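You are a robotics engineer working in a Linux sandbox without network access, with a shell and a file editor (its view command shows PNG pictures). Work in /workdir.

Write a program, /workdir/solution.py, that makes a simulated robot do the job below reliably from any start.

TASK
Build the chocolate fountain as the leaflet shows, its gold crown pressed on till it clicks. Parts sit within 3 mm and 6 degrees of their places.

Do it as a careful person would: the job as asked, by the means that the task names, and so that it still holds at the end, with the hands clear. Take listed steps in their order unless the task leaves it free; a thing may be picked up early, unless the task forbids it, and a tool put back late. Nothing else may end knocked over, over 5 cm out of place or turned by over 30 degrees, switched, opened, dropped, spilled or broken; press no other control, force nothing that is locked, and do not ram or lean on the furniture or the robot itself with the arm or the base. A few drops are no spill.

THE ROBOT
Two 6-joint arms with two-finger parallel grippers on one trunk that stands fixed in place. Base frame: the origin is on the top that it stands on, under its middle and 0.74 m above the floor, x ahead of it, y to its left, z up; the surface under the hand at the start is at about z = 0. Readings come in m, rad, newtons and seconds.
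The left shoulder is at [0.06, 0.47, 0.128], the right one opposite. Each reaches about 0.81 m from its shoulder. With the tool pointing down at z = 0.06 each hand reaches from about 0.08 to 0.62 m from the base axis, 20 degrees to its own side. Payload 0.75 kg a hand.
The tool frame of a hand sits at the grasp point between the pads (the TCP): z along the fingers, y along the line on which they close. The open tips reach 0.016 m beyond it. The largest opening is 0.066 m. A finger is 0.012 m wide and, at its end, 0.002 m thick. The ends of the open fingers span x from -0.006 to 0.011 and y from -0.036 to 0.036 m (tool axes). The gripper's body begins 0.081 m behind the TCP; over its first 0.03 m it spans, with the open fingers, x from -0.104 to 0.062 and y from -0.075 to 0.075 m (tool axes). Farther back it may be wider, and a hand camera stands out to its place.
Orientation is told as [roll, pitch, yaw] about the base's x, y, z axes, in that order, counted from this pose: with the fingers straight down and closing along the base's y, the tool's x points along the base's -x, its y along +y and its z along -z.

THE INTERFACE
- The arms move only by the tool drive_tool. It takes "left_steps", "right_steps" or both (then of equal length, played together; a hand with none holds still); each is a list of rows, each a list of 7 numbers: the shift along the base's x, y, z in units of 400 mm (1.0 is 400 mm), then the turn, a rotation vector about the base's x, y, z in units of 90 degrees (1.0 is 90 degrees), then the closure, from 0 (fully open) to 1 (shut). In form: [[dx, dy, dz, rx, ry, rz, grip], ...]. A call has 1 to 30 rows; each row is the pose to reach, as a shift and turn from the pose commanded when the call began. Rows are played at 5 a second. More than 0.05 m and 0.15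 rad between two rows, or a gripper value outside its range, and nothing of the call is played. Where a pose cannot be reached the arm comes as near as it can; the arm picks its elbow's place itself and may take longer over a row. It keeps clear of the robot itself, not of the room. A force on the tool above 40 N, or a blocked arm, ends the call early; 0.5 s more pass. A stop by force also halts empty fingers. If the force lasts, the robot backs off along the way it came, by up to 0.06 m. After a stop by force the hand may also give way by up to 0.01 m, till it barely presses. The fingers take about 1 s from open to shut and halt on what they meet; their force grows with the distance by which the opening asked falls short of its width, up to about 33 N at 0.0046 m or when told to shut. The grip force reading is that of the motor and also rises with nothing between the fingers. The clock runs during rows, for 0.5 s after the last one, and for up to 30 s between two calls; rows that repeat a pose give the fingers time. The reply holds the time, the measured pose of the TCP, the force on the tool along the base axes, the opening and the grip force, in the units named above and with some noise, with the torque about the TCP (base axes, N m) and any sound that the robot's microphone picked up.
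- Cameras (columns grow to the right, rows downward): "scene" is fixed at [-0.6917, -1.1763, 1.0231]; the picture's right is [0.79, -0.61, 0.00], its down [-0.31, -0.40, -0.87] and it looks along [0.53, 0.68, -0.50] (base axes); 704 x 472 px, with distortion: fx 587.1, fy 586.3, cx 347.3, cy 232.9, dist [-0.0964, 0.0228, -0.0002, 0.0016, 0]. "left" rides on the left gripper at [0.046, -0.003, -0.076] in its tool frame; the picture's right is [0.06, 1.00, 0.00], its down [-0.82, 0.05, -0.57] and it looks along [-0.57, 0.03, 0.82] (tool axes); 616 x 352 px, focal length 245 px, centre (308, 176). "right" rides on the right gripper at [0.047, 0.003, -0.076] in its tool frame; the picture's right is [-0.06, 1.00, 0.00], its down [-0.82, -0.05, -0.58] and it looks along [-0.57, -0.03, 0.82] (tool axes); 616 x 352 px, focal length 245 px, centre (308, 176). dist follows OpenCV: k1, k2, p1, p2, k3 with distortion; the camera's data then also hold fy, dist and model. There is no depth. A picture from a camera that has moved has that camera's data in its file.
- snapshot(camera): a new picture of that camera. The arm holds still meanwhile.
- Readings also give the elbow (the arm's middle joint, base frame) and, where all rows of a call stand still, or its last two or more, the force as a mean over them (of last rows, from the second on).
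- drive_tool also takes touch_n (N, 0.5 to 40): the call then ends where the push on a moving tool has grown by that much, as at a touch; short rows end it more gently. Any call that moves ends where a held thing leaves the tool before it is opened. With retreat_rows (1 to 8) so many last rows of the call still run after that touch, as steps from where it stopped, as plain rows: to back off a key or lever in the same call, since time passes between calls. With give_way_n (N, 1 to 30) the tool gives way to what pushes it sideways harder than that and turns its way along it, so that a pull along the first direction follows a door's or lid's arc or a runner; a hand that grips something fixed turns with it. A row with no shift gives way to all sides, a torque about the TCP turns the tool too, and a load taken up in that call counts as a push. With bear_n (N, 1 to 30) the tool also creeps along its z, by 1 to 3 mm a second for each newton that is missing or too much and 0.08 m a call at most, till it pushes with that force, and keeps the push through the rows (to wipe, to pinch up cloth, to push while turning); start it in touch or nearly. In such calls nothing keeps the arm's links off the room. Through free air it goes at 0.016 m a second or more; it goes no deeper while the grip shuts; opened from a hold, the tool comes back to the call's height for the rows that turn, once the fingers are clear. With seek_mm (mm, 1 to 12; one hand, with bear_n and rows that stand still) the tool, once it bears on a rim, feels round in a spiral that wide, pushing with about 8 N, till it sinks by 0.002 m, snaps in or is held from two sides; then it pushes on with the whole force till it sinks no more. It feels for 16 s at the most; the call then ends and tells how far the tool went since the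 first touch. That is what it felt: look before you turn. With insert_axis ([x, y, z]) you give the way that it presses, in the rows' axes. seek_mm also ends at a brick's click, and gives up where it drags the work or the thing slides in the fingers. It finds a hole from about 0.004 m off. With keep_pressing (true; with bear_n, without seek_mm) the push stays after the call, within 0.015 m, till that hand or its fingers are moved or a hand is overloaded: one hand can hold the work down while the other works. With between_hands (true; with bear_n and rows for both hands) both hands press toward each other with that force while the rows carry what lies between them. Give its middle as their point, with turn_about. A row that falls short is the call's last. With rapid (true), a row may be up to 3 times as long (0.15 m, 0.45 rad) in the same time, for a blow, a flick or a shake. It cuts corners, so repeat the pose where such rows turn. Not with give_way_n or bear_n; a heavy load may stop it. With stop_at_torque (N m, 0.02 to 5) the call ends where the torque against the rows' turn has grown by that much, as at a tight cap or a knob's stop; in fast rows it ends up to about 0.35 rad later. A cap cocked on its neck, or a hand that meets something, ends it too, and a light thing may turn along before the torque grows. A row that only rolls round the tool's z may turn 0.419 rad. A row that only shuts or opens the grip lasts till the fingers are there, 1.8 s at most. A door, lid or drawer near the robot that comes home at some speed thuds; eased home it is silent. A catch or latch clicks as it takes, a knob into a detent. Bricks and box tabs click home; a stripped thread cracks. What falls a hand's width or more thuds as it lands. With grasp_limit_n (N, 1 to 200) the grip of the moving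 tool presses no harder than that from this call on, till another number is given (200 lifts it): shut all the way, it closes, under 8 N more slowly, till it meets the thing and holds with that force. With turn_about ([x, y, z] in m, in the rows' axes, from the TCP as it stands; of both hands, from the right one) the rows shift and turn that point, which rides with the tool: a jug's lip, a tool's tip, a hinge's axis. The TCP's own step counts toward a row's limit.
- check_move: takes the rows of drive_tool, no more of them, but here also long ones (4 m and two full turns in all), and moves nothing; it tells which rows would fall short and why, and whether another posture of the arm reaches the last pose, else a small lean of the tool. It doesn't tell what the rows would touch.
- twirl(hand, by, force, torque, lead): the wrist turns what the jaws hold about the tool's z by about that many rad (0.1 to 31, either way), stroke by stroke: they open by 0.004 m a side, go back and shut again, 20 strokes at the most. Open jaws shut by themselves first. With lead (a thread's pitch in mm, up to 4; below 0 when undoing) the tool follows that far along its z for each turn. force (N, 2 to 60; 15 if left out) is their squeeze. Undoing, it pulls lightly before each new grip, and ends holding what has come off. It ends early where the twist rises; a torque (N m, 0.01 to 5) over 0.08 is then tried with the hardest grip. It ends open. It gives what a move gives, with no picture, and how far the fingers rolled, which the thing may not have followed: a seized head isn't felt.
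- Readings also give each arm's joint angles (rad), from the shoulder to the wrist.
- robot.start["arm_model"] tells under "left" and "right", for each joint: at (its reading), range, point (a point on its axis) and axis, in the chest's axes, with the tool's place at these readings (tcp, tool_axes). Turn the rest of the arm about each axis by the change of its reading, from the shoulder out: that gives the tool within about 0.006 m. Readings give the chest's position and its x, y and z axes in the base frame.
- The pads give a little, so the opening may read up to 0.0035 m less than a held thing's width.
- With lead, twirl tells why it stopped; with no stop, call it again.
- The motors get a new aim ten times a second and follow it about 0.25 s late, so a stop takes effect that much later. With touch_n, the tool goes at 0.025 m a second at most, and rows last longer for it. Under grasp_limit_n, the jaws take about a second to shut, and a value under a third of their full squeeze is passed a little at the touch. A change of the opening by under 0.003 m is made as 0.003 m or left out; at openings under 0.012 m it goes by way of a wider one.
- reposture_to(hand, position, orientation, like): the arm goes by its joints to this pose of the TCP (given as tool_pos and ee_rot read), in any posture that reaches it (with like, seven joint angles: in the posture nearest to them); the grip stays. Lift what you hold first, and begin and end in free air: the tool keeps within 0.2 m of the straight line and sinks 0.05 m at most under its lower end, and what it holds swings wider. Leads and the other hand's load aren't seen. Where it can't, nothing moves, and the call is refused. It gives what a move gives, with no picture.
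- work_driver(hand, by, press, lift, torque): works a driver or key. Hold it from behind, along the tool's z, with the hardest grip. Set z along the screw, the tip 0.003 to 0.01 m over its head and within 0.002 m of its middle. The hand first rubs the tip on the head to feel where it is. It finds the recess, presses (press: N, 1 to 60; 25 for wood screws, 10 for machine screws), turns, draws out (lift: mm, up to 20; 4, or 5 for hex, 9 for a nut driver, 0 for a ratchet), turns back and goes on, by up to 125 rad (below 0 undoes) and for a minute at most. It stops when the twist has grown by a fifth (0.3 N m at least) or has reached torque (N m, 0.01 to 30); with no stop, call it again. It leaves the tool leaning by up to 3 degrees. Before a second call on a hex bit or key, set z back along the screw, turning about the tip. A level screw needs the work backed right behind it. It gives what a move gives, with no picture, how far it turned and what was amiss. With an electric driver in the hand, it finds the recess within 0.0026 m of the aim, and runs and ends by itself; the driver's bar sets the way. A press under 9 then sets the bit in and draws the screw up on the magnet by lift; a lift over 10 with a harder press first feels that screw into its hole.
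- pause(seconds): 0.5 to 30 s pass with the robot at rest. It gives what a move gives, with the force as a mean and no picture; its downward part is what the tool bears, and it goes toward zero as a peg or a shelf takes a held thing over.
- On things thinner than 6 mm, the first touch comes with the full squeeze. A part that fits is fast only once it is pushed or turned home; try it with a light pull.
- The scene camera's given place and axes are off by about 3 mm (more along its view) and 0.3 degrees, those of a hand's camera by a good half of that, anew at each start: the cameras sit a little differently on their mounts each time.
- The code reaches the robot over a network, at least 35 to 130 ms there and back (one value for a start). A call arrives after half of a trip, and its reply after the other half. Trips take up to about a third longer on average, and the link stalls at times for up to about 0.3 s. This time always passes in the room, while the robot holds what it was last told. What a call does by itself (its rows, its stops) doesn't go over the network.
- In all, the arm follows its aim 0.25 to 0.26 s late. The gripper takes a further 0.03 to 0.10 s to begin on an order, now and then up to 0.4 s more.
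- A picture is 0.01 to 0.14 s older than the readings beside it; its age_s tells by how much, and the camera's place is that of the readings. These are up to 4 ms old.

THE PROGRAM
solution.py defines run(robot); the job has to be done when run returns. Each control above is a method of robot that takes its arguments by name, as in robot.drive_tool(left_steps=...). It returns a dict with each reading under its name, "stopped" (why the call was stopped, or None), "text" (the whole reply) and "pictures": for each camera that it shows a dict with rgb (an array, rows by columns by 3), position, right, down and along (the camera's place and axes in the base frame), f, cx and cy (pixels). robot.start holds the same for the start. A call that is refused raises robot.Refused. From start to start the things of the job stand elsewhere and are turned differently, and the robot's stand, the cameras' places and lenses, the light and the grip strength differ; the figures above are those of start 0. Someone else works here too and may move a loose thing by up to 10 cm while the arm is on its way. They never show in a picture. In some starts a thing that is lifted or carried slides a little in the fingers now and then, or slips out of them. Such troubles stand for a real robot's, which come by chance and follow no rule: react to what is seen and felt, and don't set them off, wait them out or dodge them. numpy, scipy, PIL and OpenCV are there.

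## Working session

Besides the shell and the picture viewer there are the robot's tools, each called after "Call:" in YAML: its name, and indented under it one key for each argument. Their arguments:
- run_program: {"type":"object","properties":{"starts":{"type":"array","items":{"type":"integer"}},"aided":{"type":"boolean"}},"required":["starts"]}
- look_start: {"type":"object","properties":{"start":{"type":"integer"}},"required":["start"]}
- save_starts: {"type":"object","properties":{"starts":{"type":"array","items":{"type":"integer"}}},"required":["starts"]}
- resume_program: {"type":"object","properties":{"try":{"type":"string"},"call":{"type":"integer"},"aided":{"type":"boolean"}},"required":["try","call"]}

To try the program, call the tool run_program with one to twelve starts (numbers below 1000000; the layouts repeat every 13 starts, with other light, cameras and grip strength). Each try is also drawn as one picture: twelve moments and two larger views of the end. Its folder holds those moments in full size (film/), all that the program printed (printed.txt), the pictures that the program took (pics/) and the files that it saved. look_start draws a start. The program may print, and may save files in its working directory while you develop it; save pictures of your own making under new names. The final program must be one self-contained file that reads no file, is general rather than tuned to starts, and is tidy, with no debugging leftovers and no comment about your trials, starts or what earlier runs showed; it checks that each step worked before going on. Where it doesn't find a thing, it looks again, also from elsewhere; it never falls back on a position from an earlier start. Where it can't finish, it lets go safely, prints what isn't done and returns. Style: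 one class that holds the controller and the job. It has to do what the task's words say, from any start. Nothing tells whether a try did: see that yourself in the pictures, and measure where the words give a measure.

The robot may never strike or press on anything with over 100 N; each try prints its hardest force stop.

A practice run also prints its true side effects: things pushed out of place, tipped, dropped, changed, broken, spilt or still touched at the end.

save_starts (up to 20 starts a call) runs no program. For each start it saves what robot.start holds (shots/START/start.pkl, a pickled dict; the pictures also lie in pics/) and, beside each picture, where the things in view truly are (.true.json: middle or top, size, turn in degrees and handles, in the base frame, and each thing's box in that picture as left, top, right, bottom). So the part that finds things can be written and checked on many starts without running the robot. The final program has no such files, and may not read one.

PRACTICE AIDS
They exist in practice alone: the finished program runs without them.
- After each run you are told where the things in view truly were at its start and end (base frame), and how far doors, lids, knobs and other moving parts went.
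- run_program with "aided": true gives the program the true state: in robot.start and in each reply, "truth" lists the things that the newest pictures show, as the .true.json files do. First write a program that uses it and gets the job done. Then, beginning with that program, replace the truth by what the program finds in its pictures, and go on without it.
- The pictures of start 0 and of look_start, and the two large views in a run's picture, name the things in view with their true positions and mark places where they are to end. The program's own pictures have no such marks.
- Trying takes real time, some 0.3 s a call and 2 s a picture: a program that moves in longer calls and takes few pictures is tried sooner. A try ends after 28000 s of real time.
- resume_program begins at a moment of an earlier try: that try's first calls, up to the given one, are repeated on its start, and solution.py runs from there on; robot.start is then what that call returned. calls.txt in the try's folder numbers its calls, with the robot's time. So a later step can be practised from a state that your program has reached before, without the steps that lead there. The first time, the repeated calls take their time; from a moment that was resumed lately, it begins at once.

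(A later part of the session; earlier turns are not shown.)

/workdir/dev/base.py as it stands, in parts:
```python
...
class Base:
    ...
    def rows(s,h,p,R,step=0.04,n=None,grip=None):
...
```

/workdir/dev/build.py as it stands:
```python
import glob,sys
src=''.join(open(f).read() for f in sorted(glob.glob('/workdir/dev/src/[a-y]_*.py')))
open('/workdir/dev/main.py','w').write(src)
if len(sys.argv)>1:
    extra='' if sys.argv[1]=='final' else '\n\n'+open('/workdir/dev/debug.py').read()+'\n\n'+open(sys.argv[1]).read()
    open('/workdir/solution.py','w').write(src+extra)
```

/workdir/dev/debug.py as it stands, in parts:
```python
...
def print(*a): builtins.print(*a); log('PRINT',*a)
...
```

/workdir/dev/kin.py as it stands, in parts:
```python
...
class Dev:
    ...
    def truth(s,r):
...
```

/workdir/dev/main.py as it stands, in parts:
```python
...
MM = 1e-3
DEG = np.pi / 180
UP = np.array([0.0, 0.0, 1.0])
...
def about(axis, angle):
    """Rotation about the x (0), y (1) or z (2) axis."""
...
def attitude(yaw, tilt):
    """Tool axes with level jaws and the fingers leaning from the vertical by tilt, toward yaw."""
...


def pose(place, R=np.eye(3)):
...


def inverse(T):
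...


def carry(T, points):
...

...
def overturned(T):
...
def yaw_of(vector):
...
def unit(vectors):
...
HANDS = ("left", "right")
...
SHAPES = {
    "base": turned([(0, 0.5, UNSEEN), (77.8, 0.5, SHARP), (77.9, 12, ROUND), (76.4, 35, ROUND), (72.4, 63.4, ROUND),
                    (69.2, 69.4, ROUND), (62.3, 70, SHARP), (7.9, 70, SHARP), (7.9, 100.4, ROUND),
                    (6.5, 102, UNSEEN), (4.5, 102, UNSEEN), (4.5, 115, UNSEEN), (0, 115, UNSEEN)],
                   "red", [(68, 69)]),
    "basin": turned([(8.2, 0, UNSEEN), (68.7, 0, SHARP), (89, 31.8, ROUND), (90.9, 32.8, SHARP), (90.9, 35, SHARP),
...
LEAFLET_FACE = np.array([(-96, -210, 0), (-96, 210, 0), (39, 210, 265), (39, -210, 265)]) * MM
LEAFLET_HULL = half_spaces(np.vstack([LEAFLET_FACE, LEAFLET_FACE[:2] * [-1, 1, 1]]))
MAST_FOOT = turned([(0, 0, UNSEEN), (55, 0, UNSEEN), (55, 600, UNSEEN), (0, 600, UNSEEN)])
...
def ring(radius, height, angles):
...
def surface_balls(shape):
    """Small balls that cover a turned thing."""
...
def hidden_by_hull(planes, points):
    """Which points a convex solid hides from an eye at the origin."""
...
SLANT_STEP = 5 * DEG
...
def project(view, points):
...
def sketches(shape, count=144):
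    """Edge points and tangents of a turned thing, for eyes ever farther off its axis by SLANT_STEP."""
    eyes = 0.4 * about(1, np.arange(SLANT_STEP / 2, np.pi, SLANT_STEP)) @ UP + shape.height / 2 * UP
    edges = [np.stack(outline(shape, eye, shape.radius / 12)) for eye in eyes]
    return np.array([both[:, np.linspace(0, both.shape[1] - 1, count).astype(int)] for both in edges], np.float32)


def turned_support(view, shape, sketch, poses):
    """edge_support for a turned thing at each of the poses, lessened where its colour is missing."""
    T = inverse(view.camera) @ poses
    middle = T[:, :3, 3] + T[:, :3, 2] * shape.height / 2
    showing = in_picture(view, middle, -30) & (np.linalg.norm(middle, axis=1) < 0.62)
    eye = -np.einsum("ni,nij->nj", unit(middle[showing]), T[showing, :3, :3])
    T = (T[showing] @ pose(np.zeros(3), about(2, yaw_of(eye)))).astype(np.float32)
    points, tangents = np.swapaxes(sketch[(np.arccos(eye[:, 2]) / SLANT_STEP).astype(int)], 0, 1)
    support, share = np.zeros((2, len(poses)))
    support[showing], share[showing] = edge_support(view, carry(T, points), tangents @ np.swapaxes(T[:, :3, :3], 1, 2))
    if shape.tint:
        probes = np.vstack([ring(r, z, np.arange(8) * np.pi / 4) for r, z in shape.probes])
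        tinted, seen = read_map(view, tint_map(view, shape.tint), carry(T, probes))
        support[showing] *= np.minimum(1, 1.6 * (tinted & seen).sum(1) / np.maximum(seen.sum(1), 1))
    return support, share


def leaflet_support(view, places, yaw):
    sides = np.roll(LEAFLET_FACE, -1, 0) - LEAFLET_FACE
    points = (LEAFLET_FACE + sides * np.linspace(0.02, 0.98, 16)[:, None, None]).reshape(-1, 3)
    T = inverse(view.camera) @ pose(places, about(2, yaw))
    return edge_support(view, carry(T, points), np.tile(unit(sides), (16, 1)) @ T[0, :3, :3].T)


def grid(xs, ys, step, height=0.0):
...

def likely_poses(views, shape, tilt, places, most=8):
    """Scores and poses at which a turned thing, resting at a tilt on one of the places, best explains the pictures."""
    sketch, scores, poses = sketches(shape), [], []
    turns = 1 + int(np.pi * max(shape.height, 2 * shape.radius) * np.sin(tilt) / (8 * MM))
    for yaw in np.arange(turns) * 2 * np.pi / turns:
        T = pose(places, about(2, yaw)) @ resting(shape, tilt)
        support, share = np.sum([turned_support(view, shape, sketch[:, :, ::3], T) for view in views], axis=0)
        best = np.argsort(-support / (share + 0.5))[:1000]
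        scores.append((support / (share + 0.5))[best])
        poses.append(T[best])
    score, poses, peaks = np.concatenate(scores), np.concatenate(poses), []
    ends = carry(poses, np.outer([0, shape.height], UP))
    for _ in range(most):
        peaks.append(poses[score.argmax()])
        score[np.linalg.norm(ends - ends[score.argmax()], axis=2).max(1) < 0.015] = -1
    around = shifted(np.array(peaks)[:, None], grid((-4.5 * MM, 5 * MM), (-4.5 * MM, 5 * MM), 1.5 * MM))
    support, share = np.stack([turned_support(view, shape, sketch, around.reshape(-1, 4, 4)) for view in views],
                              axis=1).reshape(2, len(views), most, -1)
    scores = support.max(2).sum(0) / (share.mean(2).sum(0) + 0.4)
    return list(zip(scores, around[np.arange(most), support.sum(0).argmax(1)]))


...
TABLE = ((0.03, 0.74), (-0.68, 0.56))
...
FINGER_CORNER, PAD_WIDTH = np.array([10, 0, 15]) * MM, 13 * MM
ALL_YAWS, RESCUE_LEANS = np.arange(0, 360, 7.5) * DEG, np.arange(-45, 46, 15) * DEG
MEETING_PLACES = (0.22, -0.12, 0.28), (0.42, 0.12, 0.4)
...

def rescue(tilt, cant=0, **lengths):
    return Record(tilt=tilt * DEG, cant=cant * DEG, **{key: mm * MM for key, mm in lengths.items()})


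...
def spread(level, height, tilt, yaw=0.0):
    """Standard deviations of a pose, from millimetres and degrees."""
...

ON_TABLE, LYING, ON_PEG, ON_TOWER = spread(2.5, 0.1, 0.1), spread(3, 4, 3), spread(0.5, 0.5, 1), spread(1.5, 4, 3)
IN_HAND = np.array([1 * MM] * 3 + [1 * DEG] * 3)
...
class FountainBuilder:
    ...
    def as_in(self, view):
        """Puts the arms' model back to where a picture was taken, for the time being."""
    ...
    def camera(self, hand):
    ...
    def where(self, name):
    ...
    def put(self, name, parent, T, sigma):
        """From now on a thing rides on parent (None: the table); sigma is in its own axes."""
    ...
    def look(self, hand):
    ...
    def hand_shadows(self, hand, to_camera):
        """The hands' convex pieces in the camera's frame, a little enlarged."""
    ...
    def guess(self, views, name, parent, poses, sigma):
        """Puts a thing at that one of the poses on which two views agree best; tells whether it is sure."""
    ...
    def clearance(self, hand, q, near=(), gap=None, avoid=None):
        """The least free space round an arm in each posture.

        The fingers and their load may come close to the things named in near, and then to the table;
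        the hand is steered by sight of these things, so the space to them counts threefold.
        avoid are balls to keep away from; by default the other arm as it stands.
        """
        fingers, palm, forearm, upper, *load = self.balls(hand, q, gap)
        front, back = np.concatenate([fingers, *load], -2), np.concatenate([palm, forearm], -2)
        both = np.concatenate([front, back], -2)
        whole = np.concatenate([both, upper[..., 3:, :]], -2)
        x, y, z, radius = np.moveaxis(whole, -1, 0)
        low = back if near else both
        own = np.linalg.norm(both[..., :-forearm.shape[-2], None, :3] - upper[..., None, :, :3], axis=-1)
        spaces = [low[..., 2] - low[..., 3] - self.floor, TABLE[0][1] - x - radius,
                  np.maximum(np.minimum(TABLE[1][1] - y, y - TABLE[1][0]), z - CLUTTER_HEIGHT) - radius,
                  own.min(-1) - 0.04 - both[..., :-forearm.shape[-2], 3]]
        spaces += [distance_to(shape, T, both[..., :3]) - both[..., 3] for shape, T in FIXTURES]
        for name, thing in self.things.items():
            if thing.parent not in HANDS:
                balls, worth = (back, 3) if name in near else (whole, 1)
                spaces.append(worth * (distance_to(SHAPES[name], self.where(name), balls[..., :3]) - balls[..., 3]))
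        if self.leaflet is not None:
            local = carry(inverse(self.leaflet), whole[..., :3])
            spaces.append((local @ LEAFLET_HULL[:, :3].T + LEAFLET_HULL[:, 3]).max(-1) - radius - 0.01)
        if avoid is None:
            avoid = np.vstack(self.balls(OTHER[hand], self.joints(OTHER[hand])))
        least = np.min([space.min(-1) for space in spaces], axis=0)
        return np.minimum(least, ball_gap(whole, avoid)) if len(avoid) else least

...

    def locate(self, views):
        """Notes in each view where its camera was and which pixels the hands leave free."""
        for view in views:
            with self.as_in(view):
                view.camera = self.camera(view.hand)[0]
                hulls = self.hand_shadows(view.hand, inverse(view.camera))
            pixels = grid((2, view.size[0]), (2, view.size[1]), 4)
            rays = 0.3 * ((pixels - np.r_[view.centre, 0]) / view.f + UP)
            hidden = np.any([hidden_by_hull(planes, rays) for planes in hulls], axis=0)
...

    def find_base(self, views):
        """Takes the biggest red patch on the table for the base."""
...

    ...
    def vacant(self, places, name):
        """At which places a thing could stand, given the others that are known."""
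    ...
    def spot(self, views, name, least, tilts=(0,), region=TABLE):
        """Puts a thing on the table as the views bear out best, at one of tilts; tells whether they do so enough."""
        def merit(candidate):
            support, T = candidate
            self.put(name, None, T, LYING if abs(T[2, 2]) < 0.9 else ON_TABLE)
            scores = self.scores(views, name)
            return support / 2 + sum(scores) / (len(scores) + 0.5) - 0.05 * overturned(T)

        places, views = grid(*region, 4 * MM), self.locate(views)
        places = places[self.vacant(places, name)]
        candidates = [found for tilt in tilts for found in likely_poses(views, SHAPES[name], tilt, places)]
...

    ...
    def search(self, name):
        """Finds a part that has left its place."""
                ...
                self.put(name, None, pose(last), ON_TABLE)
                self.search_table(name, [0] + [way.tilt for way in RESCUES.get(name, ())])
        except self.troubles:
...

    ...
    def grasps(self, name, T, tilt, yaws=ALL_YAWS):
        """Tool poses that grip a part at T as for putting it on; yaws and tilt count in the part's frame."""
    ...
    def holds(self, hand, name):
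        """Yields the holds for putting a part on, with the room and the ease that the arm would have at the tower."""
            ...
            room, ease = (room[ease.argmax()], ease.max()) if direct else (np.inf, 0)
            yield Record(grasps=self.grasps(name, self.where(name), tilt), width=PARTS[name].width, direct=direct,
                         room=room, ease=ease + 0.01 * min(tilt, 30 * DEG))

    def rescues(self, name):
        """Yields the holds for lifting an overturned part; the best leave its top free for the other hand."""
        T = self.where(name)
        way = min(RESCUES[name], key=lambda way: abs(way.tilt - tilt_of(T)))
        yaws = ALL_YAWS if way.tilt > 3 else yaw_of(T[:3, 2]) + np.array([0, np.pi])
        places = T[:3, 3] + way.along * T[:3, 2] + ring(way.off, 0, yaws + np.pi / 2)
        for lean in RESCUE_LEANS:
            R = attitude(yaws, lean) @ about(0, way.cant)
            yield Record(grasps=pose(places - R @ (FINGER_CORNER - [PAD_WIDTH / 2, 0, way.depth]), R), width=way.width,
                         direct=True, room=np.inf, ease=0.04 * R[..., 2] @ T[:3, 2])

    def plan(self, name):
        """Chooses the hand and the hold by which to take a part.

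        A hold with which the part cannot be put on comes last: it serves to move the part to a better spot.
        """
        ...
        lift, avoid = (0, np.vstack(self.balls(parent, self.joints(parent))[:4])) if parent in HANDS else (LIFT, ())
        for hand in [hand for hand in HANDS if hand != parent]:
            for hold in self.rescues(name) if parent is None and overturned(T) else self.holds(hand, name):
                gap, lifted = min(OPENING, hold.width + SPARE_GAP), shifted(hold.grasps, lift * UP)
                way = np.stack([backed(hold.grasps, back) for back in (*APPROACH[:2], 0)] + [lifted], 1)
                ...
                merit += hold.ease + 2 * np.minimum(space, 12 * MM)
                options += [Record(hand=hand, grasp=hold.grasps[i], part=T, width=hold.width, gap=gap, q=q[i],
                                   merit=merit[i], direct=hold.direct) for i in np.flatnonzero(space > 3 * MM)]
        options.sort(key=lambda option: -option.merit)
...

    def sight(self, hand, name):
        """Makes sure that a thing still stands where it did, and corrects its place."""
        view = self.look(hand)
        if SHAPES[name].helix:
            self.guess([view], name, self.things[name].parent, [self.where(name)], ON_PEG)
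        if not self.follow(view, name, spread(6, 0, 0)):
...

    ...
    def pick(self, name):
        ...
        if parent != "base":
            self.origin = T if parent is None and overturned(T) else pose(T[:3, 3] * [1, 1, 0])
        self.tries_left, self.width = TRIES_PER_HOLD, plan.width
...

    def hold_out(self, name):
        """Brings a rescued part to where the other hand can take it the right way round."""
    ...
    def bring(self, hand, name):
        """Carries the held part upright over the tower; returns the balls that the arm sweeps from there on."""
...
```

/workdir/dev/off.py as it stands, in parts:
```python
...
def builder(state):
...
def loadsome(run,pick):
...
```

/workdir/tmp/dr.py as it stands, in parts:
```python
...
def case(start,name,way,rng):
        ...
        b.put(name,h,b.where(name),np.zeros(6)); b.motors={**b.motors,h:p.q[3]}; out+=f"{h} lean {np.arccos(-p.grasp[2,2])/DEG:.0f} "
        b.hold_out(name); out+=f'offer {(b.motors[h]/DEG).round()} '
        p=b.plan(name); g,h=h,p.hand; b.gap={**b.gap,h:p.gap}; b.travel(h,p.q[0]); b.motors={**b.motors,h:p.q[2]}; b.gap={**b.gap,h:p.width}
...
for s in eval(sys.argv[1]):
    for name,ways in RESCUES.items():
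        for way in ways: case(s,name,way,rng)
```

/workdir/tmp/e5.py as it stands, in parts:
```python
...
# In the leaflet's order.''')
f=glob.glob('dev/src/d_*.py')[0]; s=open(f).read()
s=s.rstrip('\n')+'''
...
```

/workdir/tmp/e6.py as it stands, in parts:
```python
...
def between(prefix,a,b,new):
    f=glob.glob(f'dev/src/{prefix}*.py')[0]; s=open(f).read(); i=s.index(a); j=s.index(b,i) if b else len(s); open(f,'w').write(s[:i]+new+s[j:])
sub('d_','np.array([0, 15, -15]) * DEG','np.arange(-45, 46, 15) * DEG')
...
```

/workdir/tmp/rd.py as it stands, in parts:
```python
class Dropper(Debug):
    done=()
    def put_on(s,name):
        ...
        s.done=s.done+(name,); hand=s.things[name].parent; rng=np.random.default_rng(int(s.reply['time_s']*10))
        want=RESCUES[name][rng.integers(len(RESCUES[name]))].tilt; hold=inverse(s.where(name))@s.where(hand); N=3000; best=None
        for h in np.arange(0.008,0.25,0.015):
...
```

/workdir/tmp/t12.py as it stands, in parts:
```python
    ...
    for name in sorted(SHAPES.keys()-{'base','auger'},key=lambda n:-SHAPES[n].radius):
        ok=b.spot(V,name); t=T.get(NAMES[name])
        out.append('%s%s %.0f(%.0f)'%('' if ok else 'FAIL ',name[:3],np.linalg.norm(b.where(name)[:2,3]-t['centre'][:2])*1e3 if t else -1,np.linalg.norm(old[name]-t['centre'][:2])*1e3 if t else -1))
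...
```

```bash
cd /workdir && cat > tmp/c6.py <<'EOF'
import sys; sys.path.insert(0,'dev')
from off import *
import main
CASES=[('039_start110',255,325),('039_start110',163,228),('039_start107',160,232),('039_start105',160,228),('033_start130',235,272),('037_start214',335,390)]
def variants():
    A=SHAPES['auger']; yield 'helix',A
    yield 'bare',Record(**{**vars(A),'helix':None})
for run,a,z in CASES[int(sys.argv[1])::2]:
    V=loadsome(run,lambda i,n:a<=n<=z); V=V[-19:]; t=V[-1].truth['auger']; b=builder(V[-1].state); b.locate(V); c=np.array(t['centre'])
    places=grid(*TABLE,6*MM); places=places[b.vacant(places,'auger')]; print(run,len(V),c,t['tilt'])
    for tag,S in variants():
        t0=time.time(); C=likely_poses(V,S,90*DEG,places); print('  ',tag,'%.0fs'%(time.time()-t0),' '.join('%.2f@%.0f'%(s,np.linalg.norm(T[:3,3]+T[:3,2]*.0725-c)*1e3) for s,T in C),flush=True)
EOF
(OMP_NUM_THREADS=1 timeout 560 python3 tmp/c6.py 0 > tmp/o0.txt &  OMP_NUM_THREADS=1 timeout 560 python3 tmp/c6.py 1 > tmp/o1.txt; wait); cat tmp/o0.txt tmp/o1.txt
```

```text
039_start110 19 [ 0.3  -0.01  0.01] 90
   helix 61s 0.08@367 0.11@365 0.11@302 0.10@437 0.11@369 0.10@486 0.13@297 0.10@189
   bare 65s 0.32@594 0.27@587 0.27@229 0.27@607 0.28@222 0.34@577 0.25@223 0.30@744
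039_start107 18 [0.14 0.35 0.01] 90
   helix 48s 0.32@499 0.24@493 0.29@501 0.24@509 0.23@500 0.19@415 0.21@497 0.22@452
   bare 43s 0.42@512 0.39@509 0.34@491 0.31@382 0.30@525 0.30@376 0.34@518 0.27@305
033_start130 16 [0.35 0.37 0.01] 90
   helix 44s 0.23@4 0.16@15 0.16@12 0.11@325 0.17@14 0.10@334 0.10@313 0.09@298
   bare 54s 0.40@352 0.40@336 0.36@341 0.38@341 0.34@306 0.34@354 0.33@331 0.37@320
039_start110 19 [0.28 0.2  0.01] 90
   helix 68s 0.16@955 0.15@925 0.17@939 0.11@907 0.17@913 0.13@406 0.14@399 0.15@8
   bare 74s 0.38@426 0.32@417 0.31@406 0.30@406 0.33@402 0.29@392 0.34@419 0.41@622
039_start105 19 [0.29 0.43 0.01] 90
   helix 57s 0.21@5 0.15@29 0.13@17 0.16@9 0.12@37 0.09@806 0.09@797 0.11@46
   bare 53s 0.27@778 0.27@759 0.26@794 0.27@797 0.26@463 0.25@447 0.26@347 0.27@286
037_start214 19 [0.32 0.22 0.02] 90
   helix 67s 0.07@943 0.11@21 0.11@44 0.12@49 0.12@37 0.12@34 0.12@57 0.11@39
   bare 57s 0.34@383 0.33@369 0.32@42 0.35@384 0.28@374 0.28@904 0.29@396 0.32@57
```

```bash
cd /workdir && cat > tmp/e7.py <<'EOF'
import sys,re; sys.path.insert(0,'dev'); from ed import sub
import glob
def between(prefix,a,b,new):
    f=glob.glob(f'dev/src/{prefix}*.py')[0]; s=open(f).read(); i=s.index(a); j=s.index(b,i) if b else len(s); open(f,'w').write(s[:i]+new+s[j:])
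sub('c_','''    eyes = 0.4 * about(1, np.arange(SLANT_STEP / 2, np.pi, SLANT_STEP)) @ UP''','''    eyes = 0.4 * about(1, -np.arange(SLANT_STEP / 2, np.pi, SLANT_STEP)) @ UP''')
sub('c_','''    T = (T[showing] @ pose(np.zeros(3), about(2, yaw_of(eye)))).astype(np.float32)
''','''    spin, pitch = yaw_of(-eye), shape.helix[1] if shape.helix else 0
    T = (T[showing] @ pose(np.outer(pitch * spin / (2 * np.pi), UP), about(2, spin))).astype(np.float32)
''')
sub('c_','turns = 1 + int(','turns = (6 if shape.helix else 1) + int(')
between('d_','def rescue(',None,'''def rescue(width, along, depth, off=0, cant=0):
    return Record(width=width * MM, along=along * MM, depth=depth * MM, off=off * MM, cant=cant * DEG)


'''+re.search(r'# In the leaflet.*?\n}\n',open(glob.glob('dev/src/d_*.py')[0]).read(),re.S).group(0)+'''
# The tilts at which a fallen part may rest on the table or lean on another one.
FALLS = {"basin": (15,), "auger": (90,), "column": (94,), "large tier": (15, 165, 180), "medium tier": (15, 165, 180),
         "small tier": (15, 165, 180), "crown": (77, 180), "guide": (59, 110, 180)}

# An overturned part is lifted where it is width thick, along from its foot and off its axis,
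# the fingers canted like its wall and their ends depth beyond that point.
RESCUES = {
    "auger": [rescue(26, along, 8) for along in (12, 40, 108)],
    "column": [rescue(53, 25, 14), rescue(38, 140, 12)],
    "large tier": [rescue(2, 7, 5, off=62, cant=33)],
    "medium tier": [rescue(2, 7, 5, off=49.5, cant=29)],
    "small tier": [rescue(2, 7, 5, off=38.5, cant=24)],
    "crown": [rescue(46, 6, 8)],
    "guide": [rescue(37, 9, 7)],
}

''')
sub('d_','ALL_YAWS, RESCUE_LEANS = np.arange(0, 360, 7.5) * DEG, np.arange(-45, 46, 15) * DEG','ALL_YAWS, RESCUE_TILTS = np.arange(0, 360, 7.5) * DEG, np.arange(60, 226, 15) * DEG')
sub('e_','spread(3, 4, 3), spread(0.5','spread(3, 4, 4), spread(0.5')
sub('f_','''        The fingers and their load may come close to the things named in near, and then to the table;
        the hand is steered by sight of these things, so the space to them counts threefold.''','''        The fingers and their load may touch the things named in near, and then the load may touch the table;
        the hand is steered by sight of these things, so the space to them and to the table counts threefold.''')
sub('f_','''                  own.min(-1) - 0.04 - both[..., :-forearm.shape[-2], 3]]
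''','''                  own.min(-1) - 0.04 - both[..., :-forearm.shape[-2], 3], 3 * (fingers[..., 2] - fingers[..., 3])]
''')
sub('g_','''            self.put(name, None, T, LYING if abs(T[2, 2]) < 0.9 else ON_TABLE)
            scores = self.scores(views, name)
            return support / 2 + sum(scores) / (len(scores) + 0.5) - 0.05 * overturned(T)''','''            self.put(name, None, T, LYING if abs(T[2, 2]) < 0.99 else ON_TABLE)
            scores = self.scores(views, name)
            return support / 2 + sum(scores) / (len(scores) + 0.5) - 0.05 * (T[2, 2] < 0.99)''')
sub('g_','[0] + [way.tilt for way in RESCUES.get(name, ())])','np.r_[0, FALLS[name]] * DEG)')
sub('h_','''direct=direct,
                         room=room, ease=ease + 0.01 * min(tilt, 30 * DEG))''','''direct=direct,
                         rescue=False, room=room, ease=ease + 0.01 * min(tilt, 30 * DEG))''')
between('h_','    def rescues(','    def plan(','''    def rescues(self, name):
        """Yields the holds for lifting an overturned part; the best leave its top free for the other hand."""
        for spec, tilt in itertools.product(RESCUES.get(name, ()), RESCUE_TILTS):
            R = attitude(ALL_YAWS, tilt) @ about(0, spec.cant)
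            ends = R @ (FINGER_CORNER - [PAD_WIDTH / 2, 0, spec.depth])
            yield Record(grasps=self.where(name) @ pose(ring(spec.off, spec.along, ALL_YAWS + np.pi / 2) - ends, R),
                         width=spec.width, direct=False, rescue=True, room=np.inf,
                         ease=-0.04 * np.cos(tilt) - 0.2 * spec.along)

''')
sub('h_','''        A hold with which the part cannot be put on comes last: it serves to move the part to a better spot.''','''        A hold with which it cannot be put on comes last: it serves to hand it over or move it to a better spot.''')
sub('h_','''        for hand in [hand for hand in HANDS if hand != parent]:
            for hold in self.rescues(name) if parent is None and overturned(T) else self.holds(hand, name):
''','''        rescues = list(self.rescues(name)) if parent is None and overturned(T) else []
        for hand in [hand for hand in HANDS if hand != parent]:
            for hold in [*self.holds(hand, name), *rescues]:
''')
sub('h_','''                options += [Record(hand=hand, grasp=hold.grasps[i], part=T, width=hold.width, gap=gap, q=q[i],
                                   merit=merit[i], direct=hold.direct) for i in np.flatnonzero(space > 3 * MM)]''','''                options += [Record(hand=hand, grasp=hold.grasps[i], part=T, gap=gap, q=q[i], merit=merit[i],
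                                   **vars(hold)) for i in np.flatnonzero(space > 3 * MM)]''')
sub('h_','self.origin = T if parent is None and overturned(T) else','self.origin = T if plan.rescue else')
sub('h_','''        view = self.look(hand)
        if SHAPES[name].helix:
            self.guess([view], name, self.things[name].parent, [self.where(name)], ON_PEG)''','''        view, parent = self.look(hand), self.things[name].parent
        if SHAPES[name].helix:
            self.guess([view], name, parent, [self.where(name)], ON_PEG if parent == "holder" else LYING)''')
sub('/workdir/tmp/dr.py',"""    for name,ways in RESCUES.items():
        for way in ways: case(s,name,way,rng)""","""    for name,ways in FALLS.items():
        for way in ways: case(s,name,Record(tilt=way*DEG),rng)""")
sub('/workdir/tmp/dr.py',"        b.hold_out(name);","        if not p.rescue: b.bring(h,name); print(out,'normal',p.direct,flush=True); return\n        b.hold_out(name);")
sub('/workdir/tmp/c6.py',"    yield 'bare',Record(**{**vars(A),'helix':None})\n","")
sub('/workdir/tmp/c6.py',"6*MM","4*MM")
EOF
python3 tmp/e7.py; python3 dev/build.py; python3 dev/lint.py; (OMP_NUM_THREADS=1 timeout 560 python3 tmp/c6.py 0 > tmp/o0.txt &  OMP_NUM_THREADS=1 timeout 560 python3 tmp/c6.py 1 > tmp/o1.txt; wait); cat tmp/o0.txt tmp/o1.txt
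```

```text
undefined set()
unused top {'run'}
unknown attr set() unused {'__init__', 'build'}
long [] lines 1751
039_start110 19 [ 0.3  -0.01  0.01] 90
   helix 130s 0.14@301 0.10@243 0.14@291 0.10@238 0.13@532 0.10@226 0.08@256 0.08@210
039_start107 18 [0.14 0.35 0.01] 90
   helix 106s 0.32@499 0.21@483 0.22@491 0.23@491 0.24@501 0.29@504 0.26@493 0.33@497
033_start130 16 [0.35 0.37 0.01] 90
   helix 113s 0.19@18 0.16@9 0.21@7 0.18@32 0.16@11 0.13@22 0.13@45 0.14@8
039_start110 19 [0.28 0.2  0.01] 90
   helix 144s 0.23@6 0.14@906 0.14@926 0.16@960 0.14@929 0.12@391 0.12@405 0.12@414
039_start105 19 [0.29 0.43 0.01] 90
   helix 136s 0.26@1 0.16@15 0.12@4 0.16@37 0.17@7 0.10@10 0.13@9 0.13@41
037_start214 19 [0.32 0.22 0.02] 90
   helix 145s 0.06@375 0.11@368 0.09@359 0.12@321 0.08@337 0.12@42 0.04@358 0.06@264
```

```bash
cd /workdir && cat > tmp/e8.py <<'EOF'
import sys,re; sys.path.insert(0,'dev'); from ed import sub
import glob
def between(prefix,a,b,new):
    f=glob.glob(f'dev/src/{prefix}*.py')[0]; s=open(f).read(); i=s.index(a); j=s.index(b,i) if b else len(s); open(f,'w').write(s[:i]+new+s[j:])
between('g_','    def locate(','    def find_base(','''    def locate(self, views, covers=()):
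        """Notes in each view where its camera was and which pixels are free of the hands and of covers.

        A cover is a convex solid, given by its corners.
        """
        for view in views:
            with self.as_in(view):
                view.camera = self.camera(view.hand)[0]
                hulls = self.hand_shadows(view.hand, inverse(view.camera))
            pixels = grid((2, view.size[0]), (2, view.size[1]), 4)
            rays = (pixels - np.r_[view.centre, 0]) / view.f + UP
            hidden = np.any([hidden_by_hull(planes, 0.3 * rays) for planes in hulls], axis=0)
            free = cv2.resize((~hidden).astype(np.uint8).reshape(len(np.unique(pixels[:, 1])), -1),
                              tuple(view.size), interpolation=cv2.INTER_NEAREST)
            for corners in (carry(inverse(view.camera), cover) for cover in covers):
                if corners[:, 2].min() > 0.015:
                    cv2.fillConvexPoly(free, cv2.convexHull(project(view, corners).astype(np.int32)), 0)
            view.free, view.soft = free > 0, cv2.GaussianBlur(view.directions, (0, 0), 1.3)
        return views

''')
sub('g_','''        places, views = grid(*region, 4 * MM), self.locate(views)
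''','''        covers = [carry(self.where(other), surface_balls(SHAPES[other])[:, :3]) for other in self.things.keys() - {name}]
        if self.leaflet is not None:
            covers.append(carry(self.leaflet, LEAFLET_FACE))
        places, views = grid(*region, 4 * MM), self.locate(views, covers)
''')
sub('/workdir/tmp/c6.py',"b.locate(V);","b.locate(V,[carry(b.where(o),surface_balls(SHAPES[o])[:,:3]) for o in b.things if o!='auger']+([carry(b.leaflet,LEAFLET_FACE)] if b.leaflet is not None else []));")
sub('/workdir/tmp/c6.py',"flush=True)","flush=True); print('     ',[tuple((carry(T,UP[None]*.0725)[0,:2]*1e3).astype(int).tolist()) for s,T in C])\n        C=likely_poses(V,S,90*DEG,grid(*(c[:2,None]+[-.008,.009]),4*MM),2); print('   local',[round(s,2) for s,T in C])")
EOF
python3 tmp/e8.py; python3 dev/build.py; python3 dev/lint.py; (OMP_NUM_THREADS=1 timeout 560 python3 tmp/c6.py 0 > tmp/o0.txt &  OMP_NUM_THREADS=1 timeout 560 python3 tmp/c6.py 1 > tmp/o1.txt; wait); cat tmp/o0.txt tmp/o1.txt
```

```text
undefined set()
unused top {'run'}
unknown attr set() unused {'__init__', 'build'}
long [1276] lines 1760
039_start110 19 [ 0.3  -0.01  0.01] 90
   helix 134s 0.07@248 0.11@226 0.07@263 0.08@200 0.04@274 0.07@232 0.02@289 0.14@211
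      [(510, 119), (507, 77), (514, 139), (498, 13), (511, 161), (507, 90), (513, 183), (488, -108)]
   local [np.float64(0.16), np.float64(0.07)]
039_start107 18 [0.14 0.35 0.01] 90
   helix 108s 0.32@499 0.37@419 0.21@483 0.22@491 0.23@491 0.24@501 0.28@436 0.29@504
      [(521, 19), (376, -3), (486, 4), (497, 4), (495, 1), (515, 8), (389, -15), (523, 12)]
   local [np.float64(0.25), np.float64(0.24)]
033_start130 16 [0.35 0.37 0.01] 90
   helix 114s 0.11@147 0.20@18 0.17@9 0.18@32 0.22@7 0.12@151 0.16@11 0.12@22
      [(465, 456), (332, 360), (353, 374), (322, 350), (342, 367), (463, 465), (355, 376), (328, 358)]
   local [np.float64(0.2), np.float64(0.16)]
039_start110 19 [0.28 0.2  0.01] 90
   helix 148s 0.23@6 0.19@346 0.14@281 0.20@339 0.13@271 0.20@333 0.16@324 0.17@354
      [(284, 193), (486, -80), (499, 20), (484, -72), (500, 39), (483, -65), (466, -67), (466, -103)]
   local [np.float64(0.23), np.float64(0.12)]
039_start105 19 [0.29 0.43 0.01] 90
   helix 139s 0.26@1 0.16@15 0.12@4 0.16@37 0.17@7 0.10@10 0.13@9 0.12@371
      [(287, 430), (286, 416), (289, 428), (289, 468), (293, 432), (296, 428), (286, 440), (396, 77)]
   local [np.float64(0.26), np.float64(0.18)]
037_start214 19 [0.32 0.22 0.02] 90
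   helix 143s 0.14@252 0.06@375 0.11@368 0.09@359 0.12@321 0.07@338 0.12@42 0.04@358
      [(349, -31), (504, 542), (448, 561), (460, 546), (484, 491), (388, 548), (343, 187), (506, 521)]
   local [np.float64(0.09), np.float64(0.09)]
```

```bash
cd /workdir && cat > tmp/e9.py <<'EOF'
import sys,re; sys.path.insert(0,'dev'); from ed import sub
sub('g_','''            for corners in (carry(inverse(view.camera), cover) for cover in covers):
                if corners[:, 2].min() > 0.015:
                    cv2.fillConvexPoly(free, cv2.convexHull(project(view, corners).astype(np.int32)), 0)
''','''            for points in (carry(inverse(view.camera), cover) for cover in covers):
                if points[:, 2].max() > 0.015:
                    border = cv2.convexHull(project(view, points[points[:, 2] > 0.015]).astype(np.int32))
                    cv2.polylines(cv2.fillConvexPoly(free, border, 0), [border], True, 0, 9)
''')
sub('g_','A cover is a convex solid, given by its corners.','A cover is given by points all over its surface.')
sub('g_','''        covers = [carry(self.where(other), surface_balls(SHAPES[other])[:, :3]) for other in self.things.keys() - {name}]
        if self.leaflet is not None:
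            covers.append(carry(self.leaflet, LEAFLET_FACE))
''','''        covers = [carry(self.where(other), surface_balls(SHAPES[other])[:, :3])
                  for other in self.things if other != name]
        if self.leaflet is not None:
            covers.append(carry(self.leaflet, LEAFLET_BORDER))
''')
sub('b_','LEAFLET_HULL =','''LEAFLET_SIDES = np.roll(LEAFLET_FACE, -1, 0) - LEAFLET_FACE
LEAFLET_BORDER = (LEAFLET_FACE + LEAFLET_SIDES * np.linspace(0.02, 0.98, 16)[:, None, None]).reshape(-1, 3)
LEAFLET_HULL =''')
sub('c_','''    sides = np.roll(LEAFLET_FACE, -1, 0) - LEAFLET_FACE
    points = (LEAFLET_FACE + sides * np.linspace(0.02, 0.98, 16)[:, None, None]).reshape(-1, 3)
''','')
sub('c_','carry(T, points), np.tile(unit(sides), (16, 1))','carry(T, LEAFLET_BORDER), np.tile(unit(LEAFLET_SIDES), (16, 1))')
sub('c_','def likely_poses(views, shape, tilt, places, most=8):','def likely_poses(views, shape, tilt, places):')
sub('c_','''    ends = carry(poses, np.outer([0, shape.height], UP))
''','''    ends, most = carry(poses, np.outer([0, shape.height], UP)), 8 + turns // 2
''')
sub('c_','.max(1) < 0.015] = -1','.max(1) < max(0.015, shape.height / 5)] = -1')
open('tmp/c6.py','w').write('''import sys; sys.path.insert(0,'dev')
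from off import *
CASES=[('039_start110',255,325),('039_start110',163,228),('039_start107',160,232),('039_start105',160,228),('033_start130',235,272),('037_start214',335,390)]
for run,a,z in CASES[int(sys.argv[1])::2]:
    V=loadsome(run,lambda i,n:a<=n<=z); V=V[-19:]; t=V[-1].truth['auger']; b=builder(V[-1].state); c=np.array(t['centre'])
    b.locate(V,[carry(b.where(o),surface_balls(SHAPES[o])[:,:3]) for o in b.things if o!='auger']+([carry(b.leaflet,LEAFLET_BORDER)] if b.leaflet is not None else []))
    places=grid(*TABLE,4*MM); places=places[b.vacant(places,'auger')]; print(run,len(V),c,t['tilt'],b.leaflet is not None)
    t0=time.time(); C=likely_poses(V,SHAPES['auger'],90*DEG,places); t1=time.time(); rows=[]
    for i,(s,T) in enumerate(C):
        b.put('auger',None,T,LYING); sc=b.scores(V,'auger'); m=T[:3,3]+T[:3,2]*.0725; rows.append((s/2+sum(sc)/(len(sc)+.5)-.05,s,i,np.linalg.norm(m-c)*1e3,m[0]*1e3,m[1]*1e3))
    print('  %.0f+%.0fs'%(t1-t0,time.time()-t1),' | '.join('m%.2f c%.2f #%d @%.0f (%.0f,%.0f)'%r for r in sorted(rows)[::-1][:4]),flush=True)
''')
EOF
python3 tmp/e9.py; python3 dev/build.py; python3 dev/lint.py; (OMP_NUM_THREADS=1 timeout 575 python3 tmp/c6.py 0 > tmp/o0.txt &  OMP_NUM_THREADS=1 timeout 575 python3 tmp/c6.py 1 > tmp/o1.txt; wait); cat tmp/o0.txt tmp/o1.txt
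```

```text
undefined set()
unused top {'run'}
unknown attr set() unused {'__init__', 'build'}
long [] lines 1762
039_start110 19 [ 0.3  -0.01  0.01] 90 True
  143+6s m0.57 c0.18 #4 @7 (302,-20) | m0.34 c0.05 #17 @53 (353,-11) | m0.32 c0.17 #16 @155 (449,-58) | m0.28 c0.16 #2 @59 (358,-22)
039_start107 18 [0.14 0.35 0.01] 90 True
  118+12s m0.80 c0.25 #4 @5 (150,346) | m0.68 c0.24 #1 @5 (149,343) | m0.64 c0.22 #10 @28 (140,319) | m0.60 c0.18 #11 @28 (158,371)
033_start130 16 [0.35 0.37 0.01] 90 True
  97+5s m0.62 c0.18 #1 @9 (353,375) | m0.57 c0.16 #5 @19 (334,357) | m0.55 c0.20 #0 @31 (322,352) | m0.49 c0.13 #29 @21 (366,381)
039_start110 19 [0.28 0.2  0.01] 90 True
  156+4s m0.73 c0.23 #0 @6 (285,194) | m0.36 c0.20 #21 @333 (490,-61) | m0.36 c0.20 #27 @324 (460,-71) | m0.34 c0.19 #20 @324 (496,-45)
039_start105 19 [0.29 0.43 0.01] 90 True
  141+5s m0.72 c0.26 #0 @1 (287,431) | m0.49 c0.12 #18 @26 (281,456) | m0.47 c0.16 #2 @37 (289,468) | m0.46 c0.12 #6 @13 (295,442)
037_start214 19 [0.32 0.22 0.02] 90 True
  121+6s m0.31 c0.10 #16 @19 (332,223) | m0.29 c0.06 #1 @375 (505,543) | m0.29 c0.07 #19 @19 (317,202) | m0.25 c0.06 #15 @386 (505,555)
```

```bash
cd /workdir && sed -i 's/ok=b.spot(V,name);/ok=b.spot(V,name,SURE_FIND);/' tmp/t12.py && R=($(ls -d runs/03[0-9]_start*/views.pkl runs/029*/views.pkl | cut -d/ -f2)); echo ${#R[@]}; A=(); B=(); for i in ${!R[@]}; do if ((i%2)); then A+=(${R[$i]}); else B+=(${R[$i]}); fi; done; (OMP_NUM_THREADS=1 timeout 575 python3 tmp/t12.py ${A[@]} > tmp/o0.txt &  OMP_NUM_THREADS=1 timeout 575 python3 tmp/t12.py ${B[@]} > tmp/o1.txt; wait); cat tmp/o0.txt tmp/o1.txt | cut -c1-150
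```

```text
44
029_start106 22s bas 15(16) lar 6(6) med 11(11) sma 13(13) hol 11(10) cro 17(18) col 8(8) gui 23(19)
029_start108 23s bas 6(6) lar 3(2) med 5(5) sma 12(12) hol 4(6) cro 7(6) col 3(3) gui 12(13)
029_start110 22s bas 11(11) lar 5(5) med 11(11) sma 11(11) hol 11(11) cro 13(13) col 12(12) gui 6(6)
030_start112 23s bas 7(7) lar 9(9) med 11(11) sma 12(12) hol 7(7) cro 12(12) col 8(9) gui 9(9)
030_start114 23s bas 7(8) lar 9(10) med 8(8) sma 8(8) hol 7(7) cro 7(7) col 4(13) gui 6(6)
030_start116 22s bas 8(8) lar 3(4) med 4(4) sma 4(5) hol 6(6) cro 2(2) col 7(7) gui 2(2)
031_start119 22s bas 3(2) lar 5(5) med 5(5) sma 5(5) hol 1(1) cro 5(5) col 1(2) gui 6(5)
031_start121 24s bas 11(11) lar 10(9) med 9(9) sma 9(9) hol 10(10) cro 10(10) col 10(10) gui 9(9)
031_start123 23s bas 5(5) lar 5(5) med 7(7) sma 7(7) hol 5(5) cro 8(8) col 8(8) gui 7(7)
031_start126 24s bas 11(11) lar 10(11) med 6(6) sma 13(13) hol 10(10) cro 14(15) col 9(9) gui 9(9)
033_start132 25s bas 7(7) lar 5(5) med 8(8) sma 9(8) hol 5(5) cro 9(9) col 3(2) gui 13(12)
033_start137 25s bas 3(3) lar 2(3) med 2(2) sma 2(2) hol 4(4) cro 2(2) col 2(2) gui 1(1)
034_start145 23s bas 2(2) lar 4(4) med 5(5) sma 5(4) hol 3(2) cro 4(4) col 5(4) gui 4(4)
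035_start136 24s bas 4(4) lar 3(3) med 8(7) sma 7(7) hol 4(4) cro 8(8) col 5(6) gui 5(5)
035_start145 23s bas 5(4) lar 5(5) med 5(5) sma 6(6) hol 3(3) cro 8(8) col 4(3) gui 7(7)
037_start141 24s bas 1(1) lar 2(2) med 3(3) sma 2(2) hol 1(1) cro 3(3) col 1(1) gui 2(2)
037_start143 24s bas 1(1) lar 3(2) med 3(3) sma 4(3) hol 2(2) cro 2(2) col 2(3) gui 4(4)
037_start146 24s bas 1(1) lar 2(2) med 3(3) sma 2(2) hol 1(0) cro 3(3) col 0(0) gui 3(3)
037_start207 24s bas 7(7) lar 6(6) med 3(2) sma 6(6) hol 5(5) cro 6(5) col 6(6) gui 6(6)
037_start214 23s bas 6(7) lar 5(4) med 9(8) sma 9(9) hol 6(6) cro 10(10) col 6(6) gui 7(7)
039_start105 23s bas 1(1) lar 3(3) med 4(4) sma 2(2) hol 0(0) cro 4(4) col 1(1) gui 4(4)
039_start110 22s bas 5(6) lar 6(7) med 7(7) sma 7(7) hol 5(6) cro 8(8) col 7(7) gui 8(7)
029_start105 24s bas 13(13) lar 6(6) med 12(12) sma 15(14) hol 11(11) cro 17(17) col 10(9) gui 19(19)
029_start107 22s bas 7(7) lar 9(9) med 7(7) sma 8(8) hol 5(5) cro 2(3) col 7(6) gui 5(6)
029_start109 22s bas 1(1) lar 2(1) med 1(1) sma 1(1) hol 0(0) cro 2(2) col 1(1) gui 2(1)
030_start111 22s bas 3(3) lar 1(1) med 2(2) sma 3(3) hol 4(4) cro 2(2) col 4(4) gui 4(4)
030_start113 23s bas 7(7) lar 8(8) med 6(6) sma 8(9) hol 7(7) cro 10(11) col 6(6) gui 7(6)
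030_start115 22s bas 2(3) lar 5(5) med 5(5) sma 4(4) hol 3(3) cro 4(4) col 4(3) gui 7(5)
031_start117 23s bas 3(3) lar 4(3) med 4(4) sma 4(4) hol 3(3) cro 3(4) col 3(3) gui 5(5)
031_start120 22s bas 5(4) lar 3(3) med 2(2) sma 5(5) hol 5(5) cro 5(5) col 2(2) gui 5(5)
031_start122 24s bas 3(3) lar 2(2) med 2(2) sma 3(4) hol 1(2) cro 4(4) col 3(3) gui 5(5)
031_start125 23s bas 7(7) lar 8(8) med 8(8) sma 9(9) hol 6(6) cro 9(8) col 7(8) gui 8(8)
033_start130 24s bas 4(4) lar 2(2) med 1(1) sma 1(1) hol 4(4) cro 2(3) col 2(3) gui 1(1)
033_start135 25s bas 4(4) lar 3(3) med 2(2) sma 5(5) hol 3(3) cro 4(4) col 4(4) gui 6(6)
034_start136 24s bas 13(13) lar 7(7) med 13(13) sma 14(14) hol 11(11) cro 15(15) col 11(11) gui 8(8)
034_start149 24s bas 9(9) lar 5(4) med 11(10) sma 10(10) hol 8(8) cro 12(11) col 8(8) gui 7(7)
035_start138 24s bas 8(8) lar 8(8) med 9(9) sma 10(10) hol 7(7) cro 10(10) col 8(8) gui 9(9)
037_start142 24s bas 3(3) lar 3(3) med 5(5) sma 4(4) hol 4(3) cro 3(3) col 4(4) gui 2(2)
037_start144 24s bas 1(1) lar 1(1) med 2(2) sma 1(1) hol 1(1) cro 2(2) col 1(2) gui 2(2)
037_start147 24s bas 6(6) lar 6(6) med 7(7) sma 6(6) hol 6(6) cro 7(7) col 6(6) gui 8(8)
037_start212 24s bas 5(5) lar 4(4) med 6(6) sma 8(8) hol 5(5) cro 7(7) col 4(5) gui 9(9)
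038_start143 21s FAIL bas 259(2) FAIL lar 310(3) med 3(3) sma 3(3) hol 2(4) FAIL cro 568(2) FAIL col 490(2) gui 3(3)
039_start107 22s bas 2(2) lar 1(1) med 2(3) sma 3(3) hol 2(2) cro 4(4) col 3(3) gui 4(4)
```

```bash
cd /workdir && (OMP_NUM_THREADS=1 timeout 575 python3 dev/dry.py "range(13)" > tmp/o0.txt; OMP_NUM_THREADS=1 timeout 400 python3 tmp/dr.py "range(8,13)" > tmp/o2.txt) & (cd /workdir; OMP_NUM_THREADS=1 timeout 575 python3 tmp/dr.py "range(8)" > tmp/o1.txt); wait; cd /workdir; grep -E "FAIL|False|NOFACE" tmp/o0.txt | cut -c1-150; cat tmp/o1.txt tmp/o2.txt > tmp/dr.txt; grep -c . tmp/dr.txt; grep -E "FAIL" tmp/dr.txt | cut -c1-150; awk '{for(i=1;i<=NF;i++){if($i=="lean")l=$(i+1); if($i=="gap") a[$2 $3 ($3=="tier"?$4:"")]=a[$2 $3 ($3=="tier"?$4:"")]" "l"/"$(i+1); if($i=="normal") a[$2 $3 ($3=="tier"?$4:"")]=a[$2 $3 ($3=="tier"?$4:"")]" N"l}} END{for(k in a)print k,a[k]}' tmp/dr.txt | sort
```

```text
221
2 guide       59 at [ 721. -101.]  FAIL no hand can get at the guide
2 guide       110 at [ 625. -101.]  FAIL no hand can get at the guide
9 auger       90 at [284. 407.] left lean 30 offer [ 79.   7.  81. -66.  59.  14.]  FAIL no hand can get at the auger
9 crown       77 at [535.   3.]  FAIL no hand can get at the crown
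auger90  30/56 0/46 45/58 8/7 8/46 45/59 0/47 15/27 0/6 0/6 45/58 0/6
basin15  N20 N20 N22 N26 N18 N25 N26 N21 N18 N20 N22 N32 N16
column94  N28 N28 N28 41/40 42/42 N36 N28 N28 N36 N29 N28 26/39 42/42
crown180  30/27 0/30 0/30 0/30 0/30 45/25 0/30 0/30 30/29 30/29 15/30 45/26 0/30
crown77  28/14 N27 N24 N35 43/21 N31 N35 N34 N23 N23 N28 N33
guide110  25/22 25/22 40/24 40/24 5/14 10/18 25/22 9/13 5/13 40/23 40/24 10/19
guide180  30/23 0/23 45/22 15/23 0/23 45/22 0/23 15/17 0/23 0/23 0/23 0/23 15/23
guide59  N15 N11 N11 N15 46/14 N20 N15 N20 N15 N11 N15 N15
largetier15  N42 N35 N48 N35 N38 N34 N31 N31 N32 N33 N39 N32 N31
largetier165  23/32 36/35 18/32 39/29 23/36 19/32 18/33 28/35 32/29 20/35 20/35 47/33 34/35
largetier180  33/35 33/35 33/32 33/29 36/32 33/32 33/32 33/35 33/35 33/35 33/32 33/35 33/29
mediumtier15  N35 N31 N31 N35 N40 N34 N31 N55 N33 N39 N40 N34 N31
mediumtier165  14/32 19/37 29/36 14/32 18/37 37/41 14/36 14/32 15/32 14/32 23/32 23/37 36/37
mediumtier180  29/37 29/32 29/33 29/33 29/32 29/41 29/35 29/37 29/32 29/32 29/37 29/37 29/32
smalltier15  N56 N36 N27 N52 N46 N28 N48 N32 N35 N39 N35 N36 N46
smalltier165  32/35 40/39 15/29 25/32 26/32 25/30 10/29 24/39 28/32 32/36 31/31 48/33 21/32
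smalltier180  24/30 24/30 24/29 24/32 24/32 24/30 24/36 24/39 24/32 24/32 24/31 24/30 24/32
```

```bash
cd /workdir && wc -l tmp/o0.txt && python3 - <<'EOF'
import sys; sys.path.insert(0,'dev'); from ed import sub
sub('h_','- 0.2 * spec.along)','- 0.4 * spec.along)')
sub('/workdir/tmp/rd.py',"want=RESCUES[name][rng.integers(len(RESCUES[name]))].tilt;","want=rng.choice([t for t in FALLS[name] if t not in (15,165)])*DEG;")
sub('/workdir/tmp/rd.py',"class Dropper(Debug):","ATTEMPTS=5\nclass Dropper(Debug):")
EOF
python3 dev/build.py tmp/rd.py; rm -rf runs/039_start1*/pics
```

```text
104 tmp/o0.txt
```

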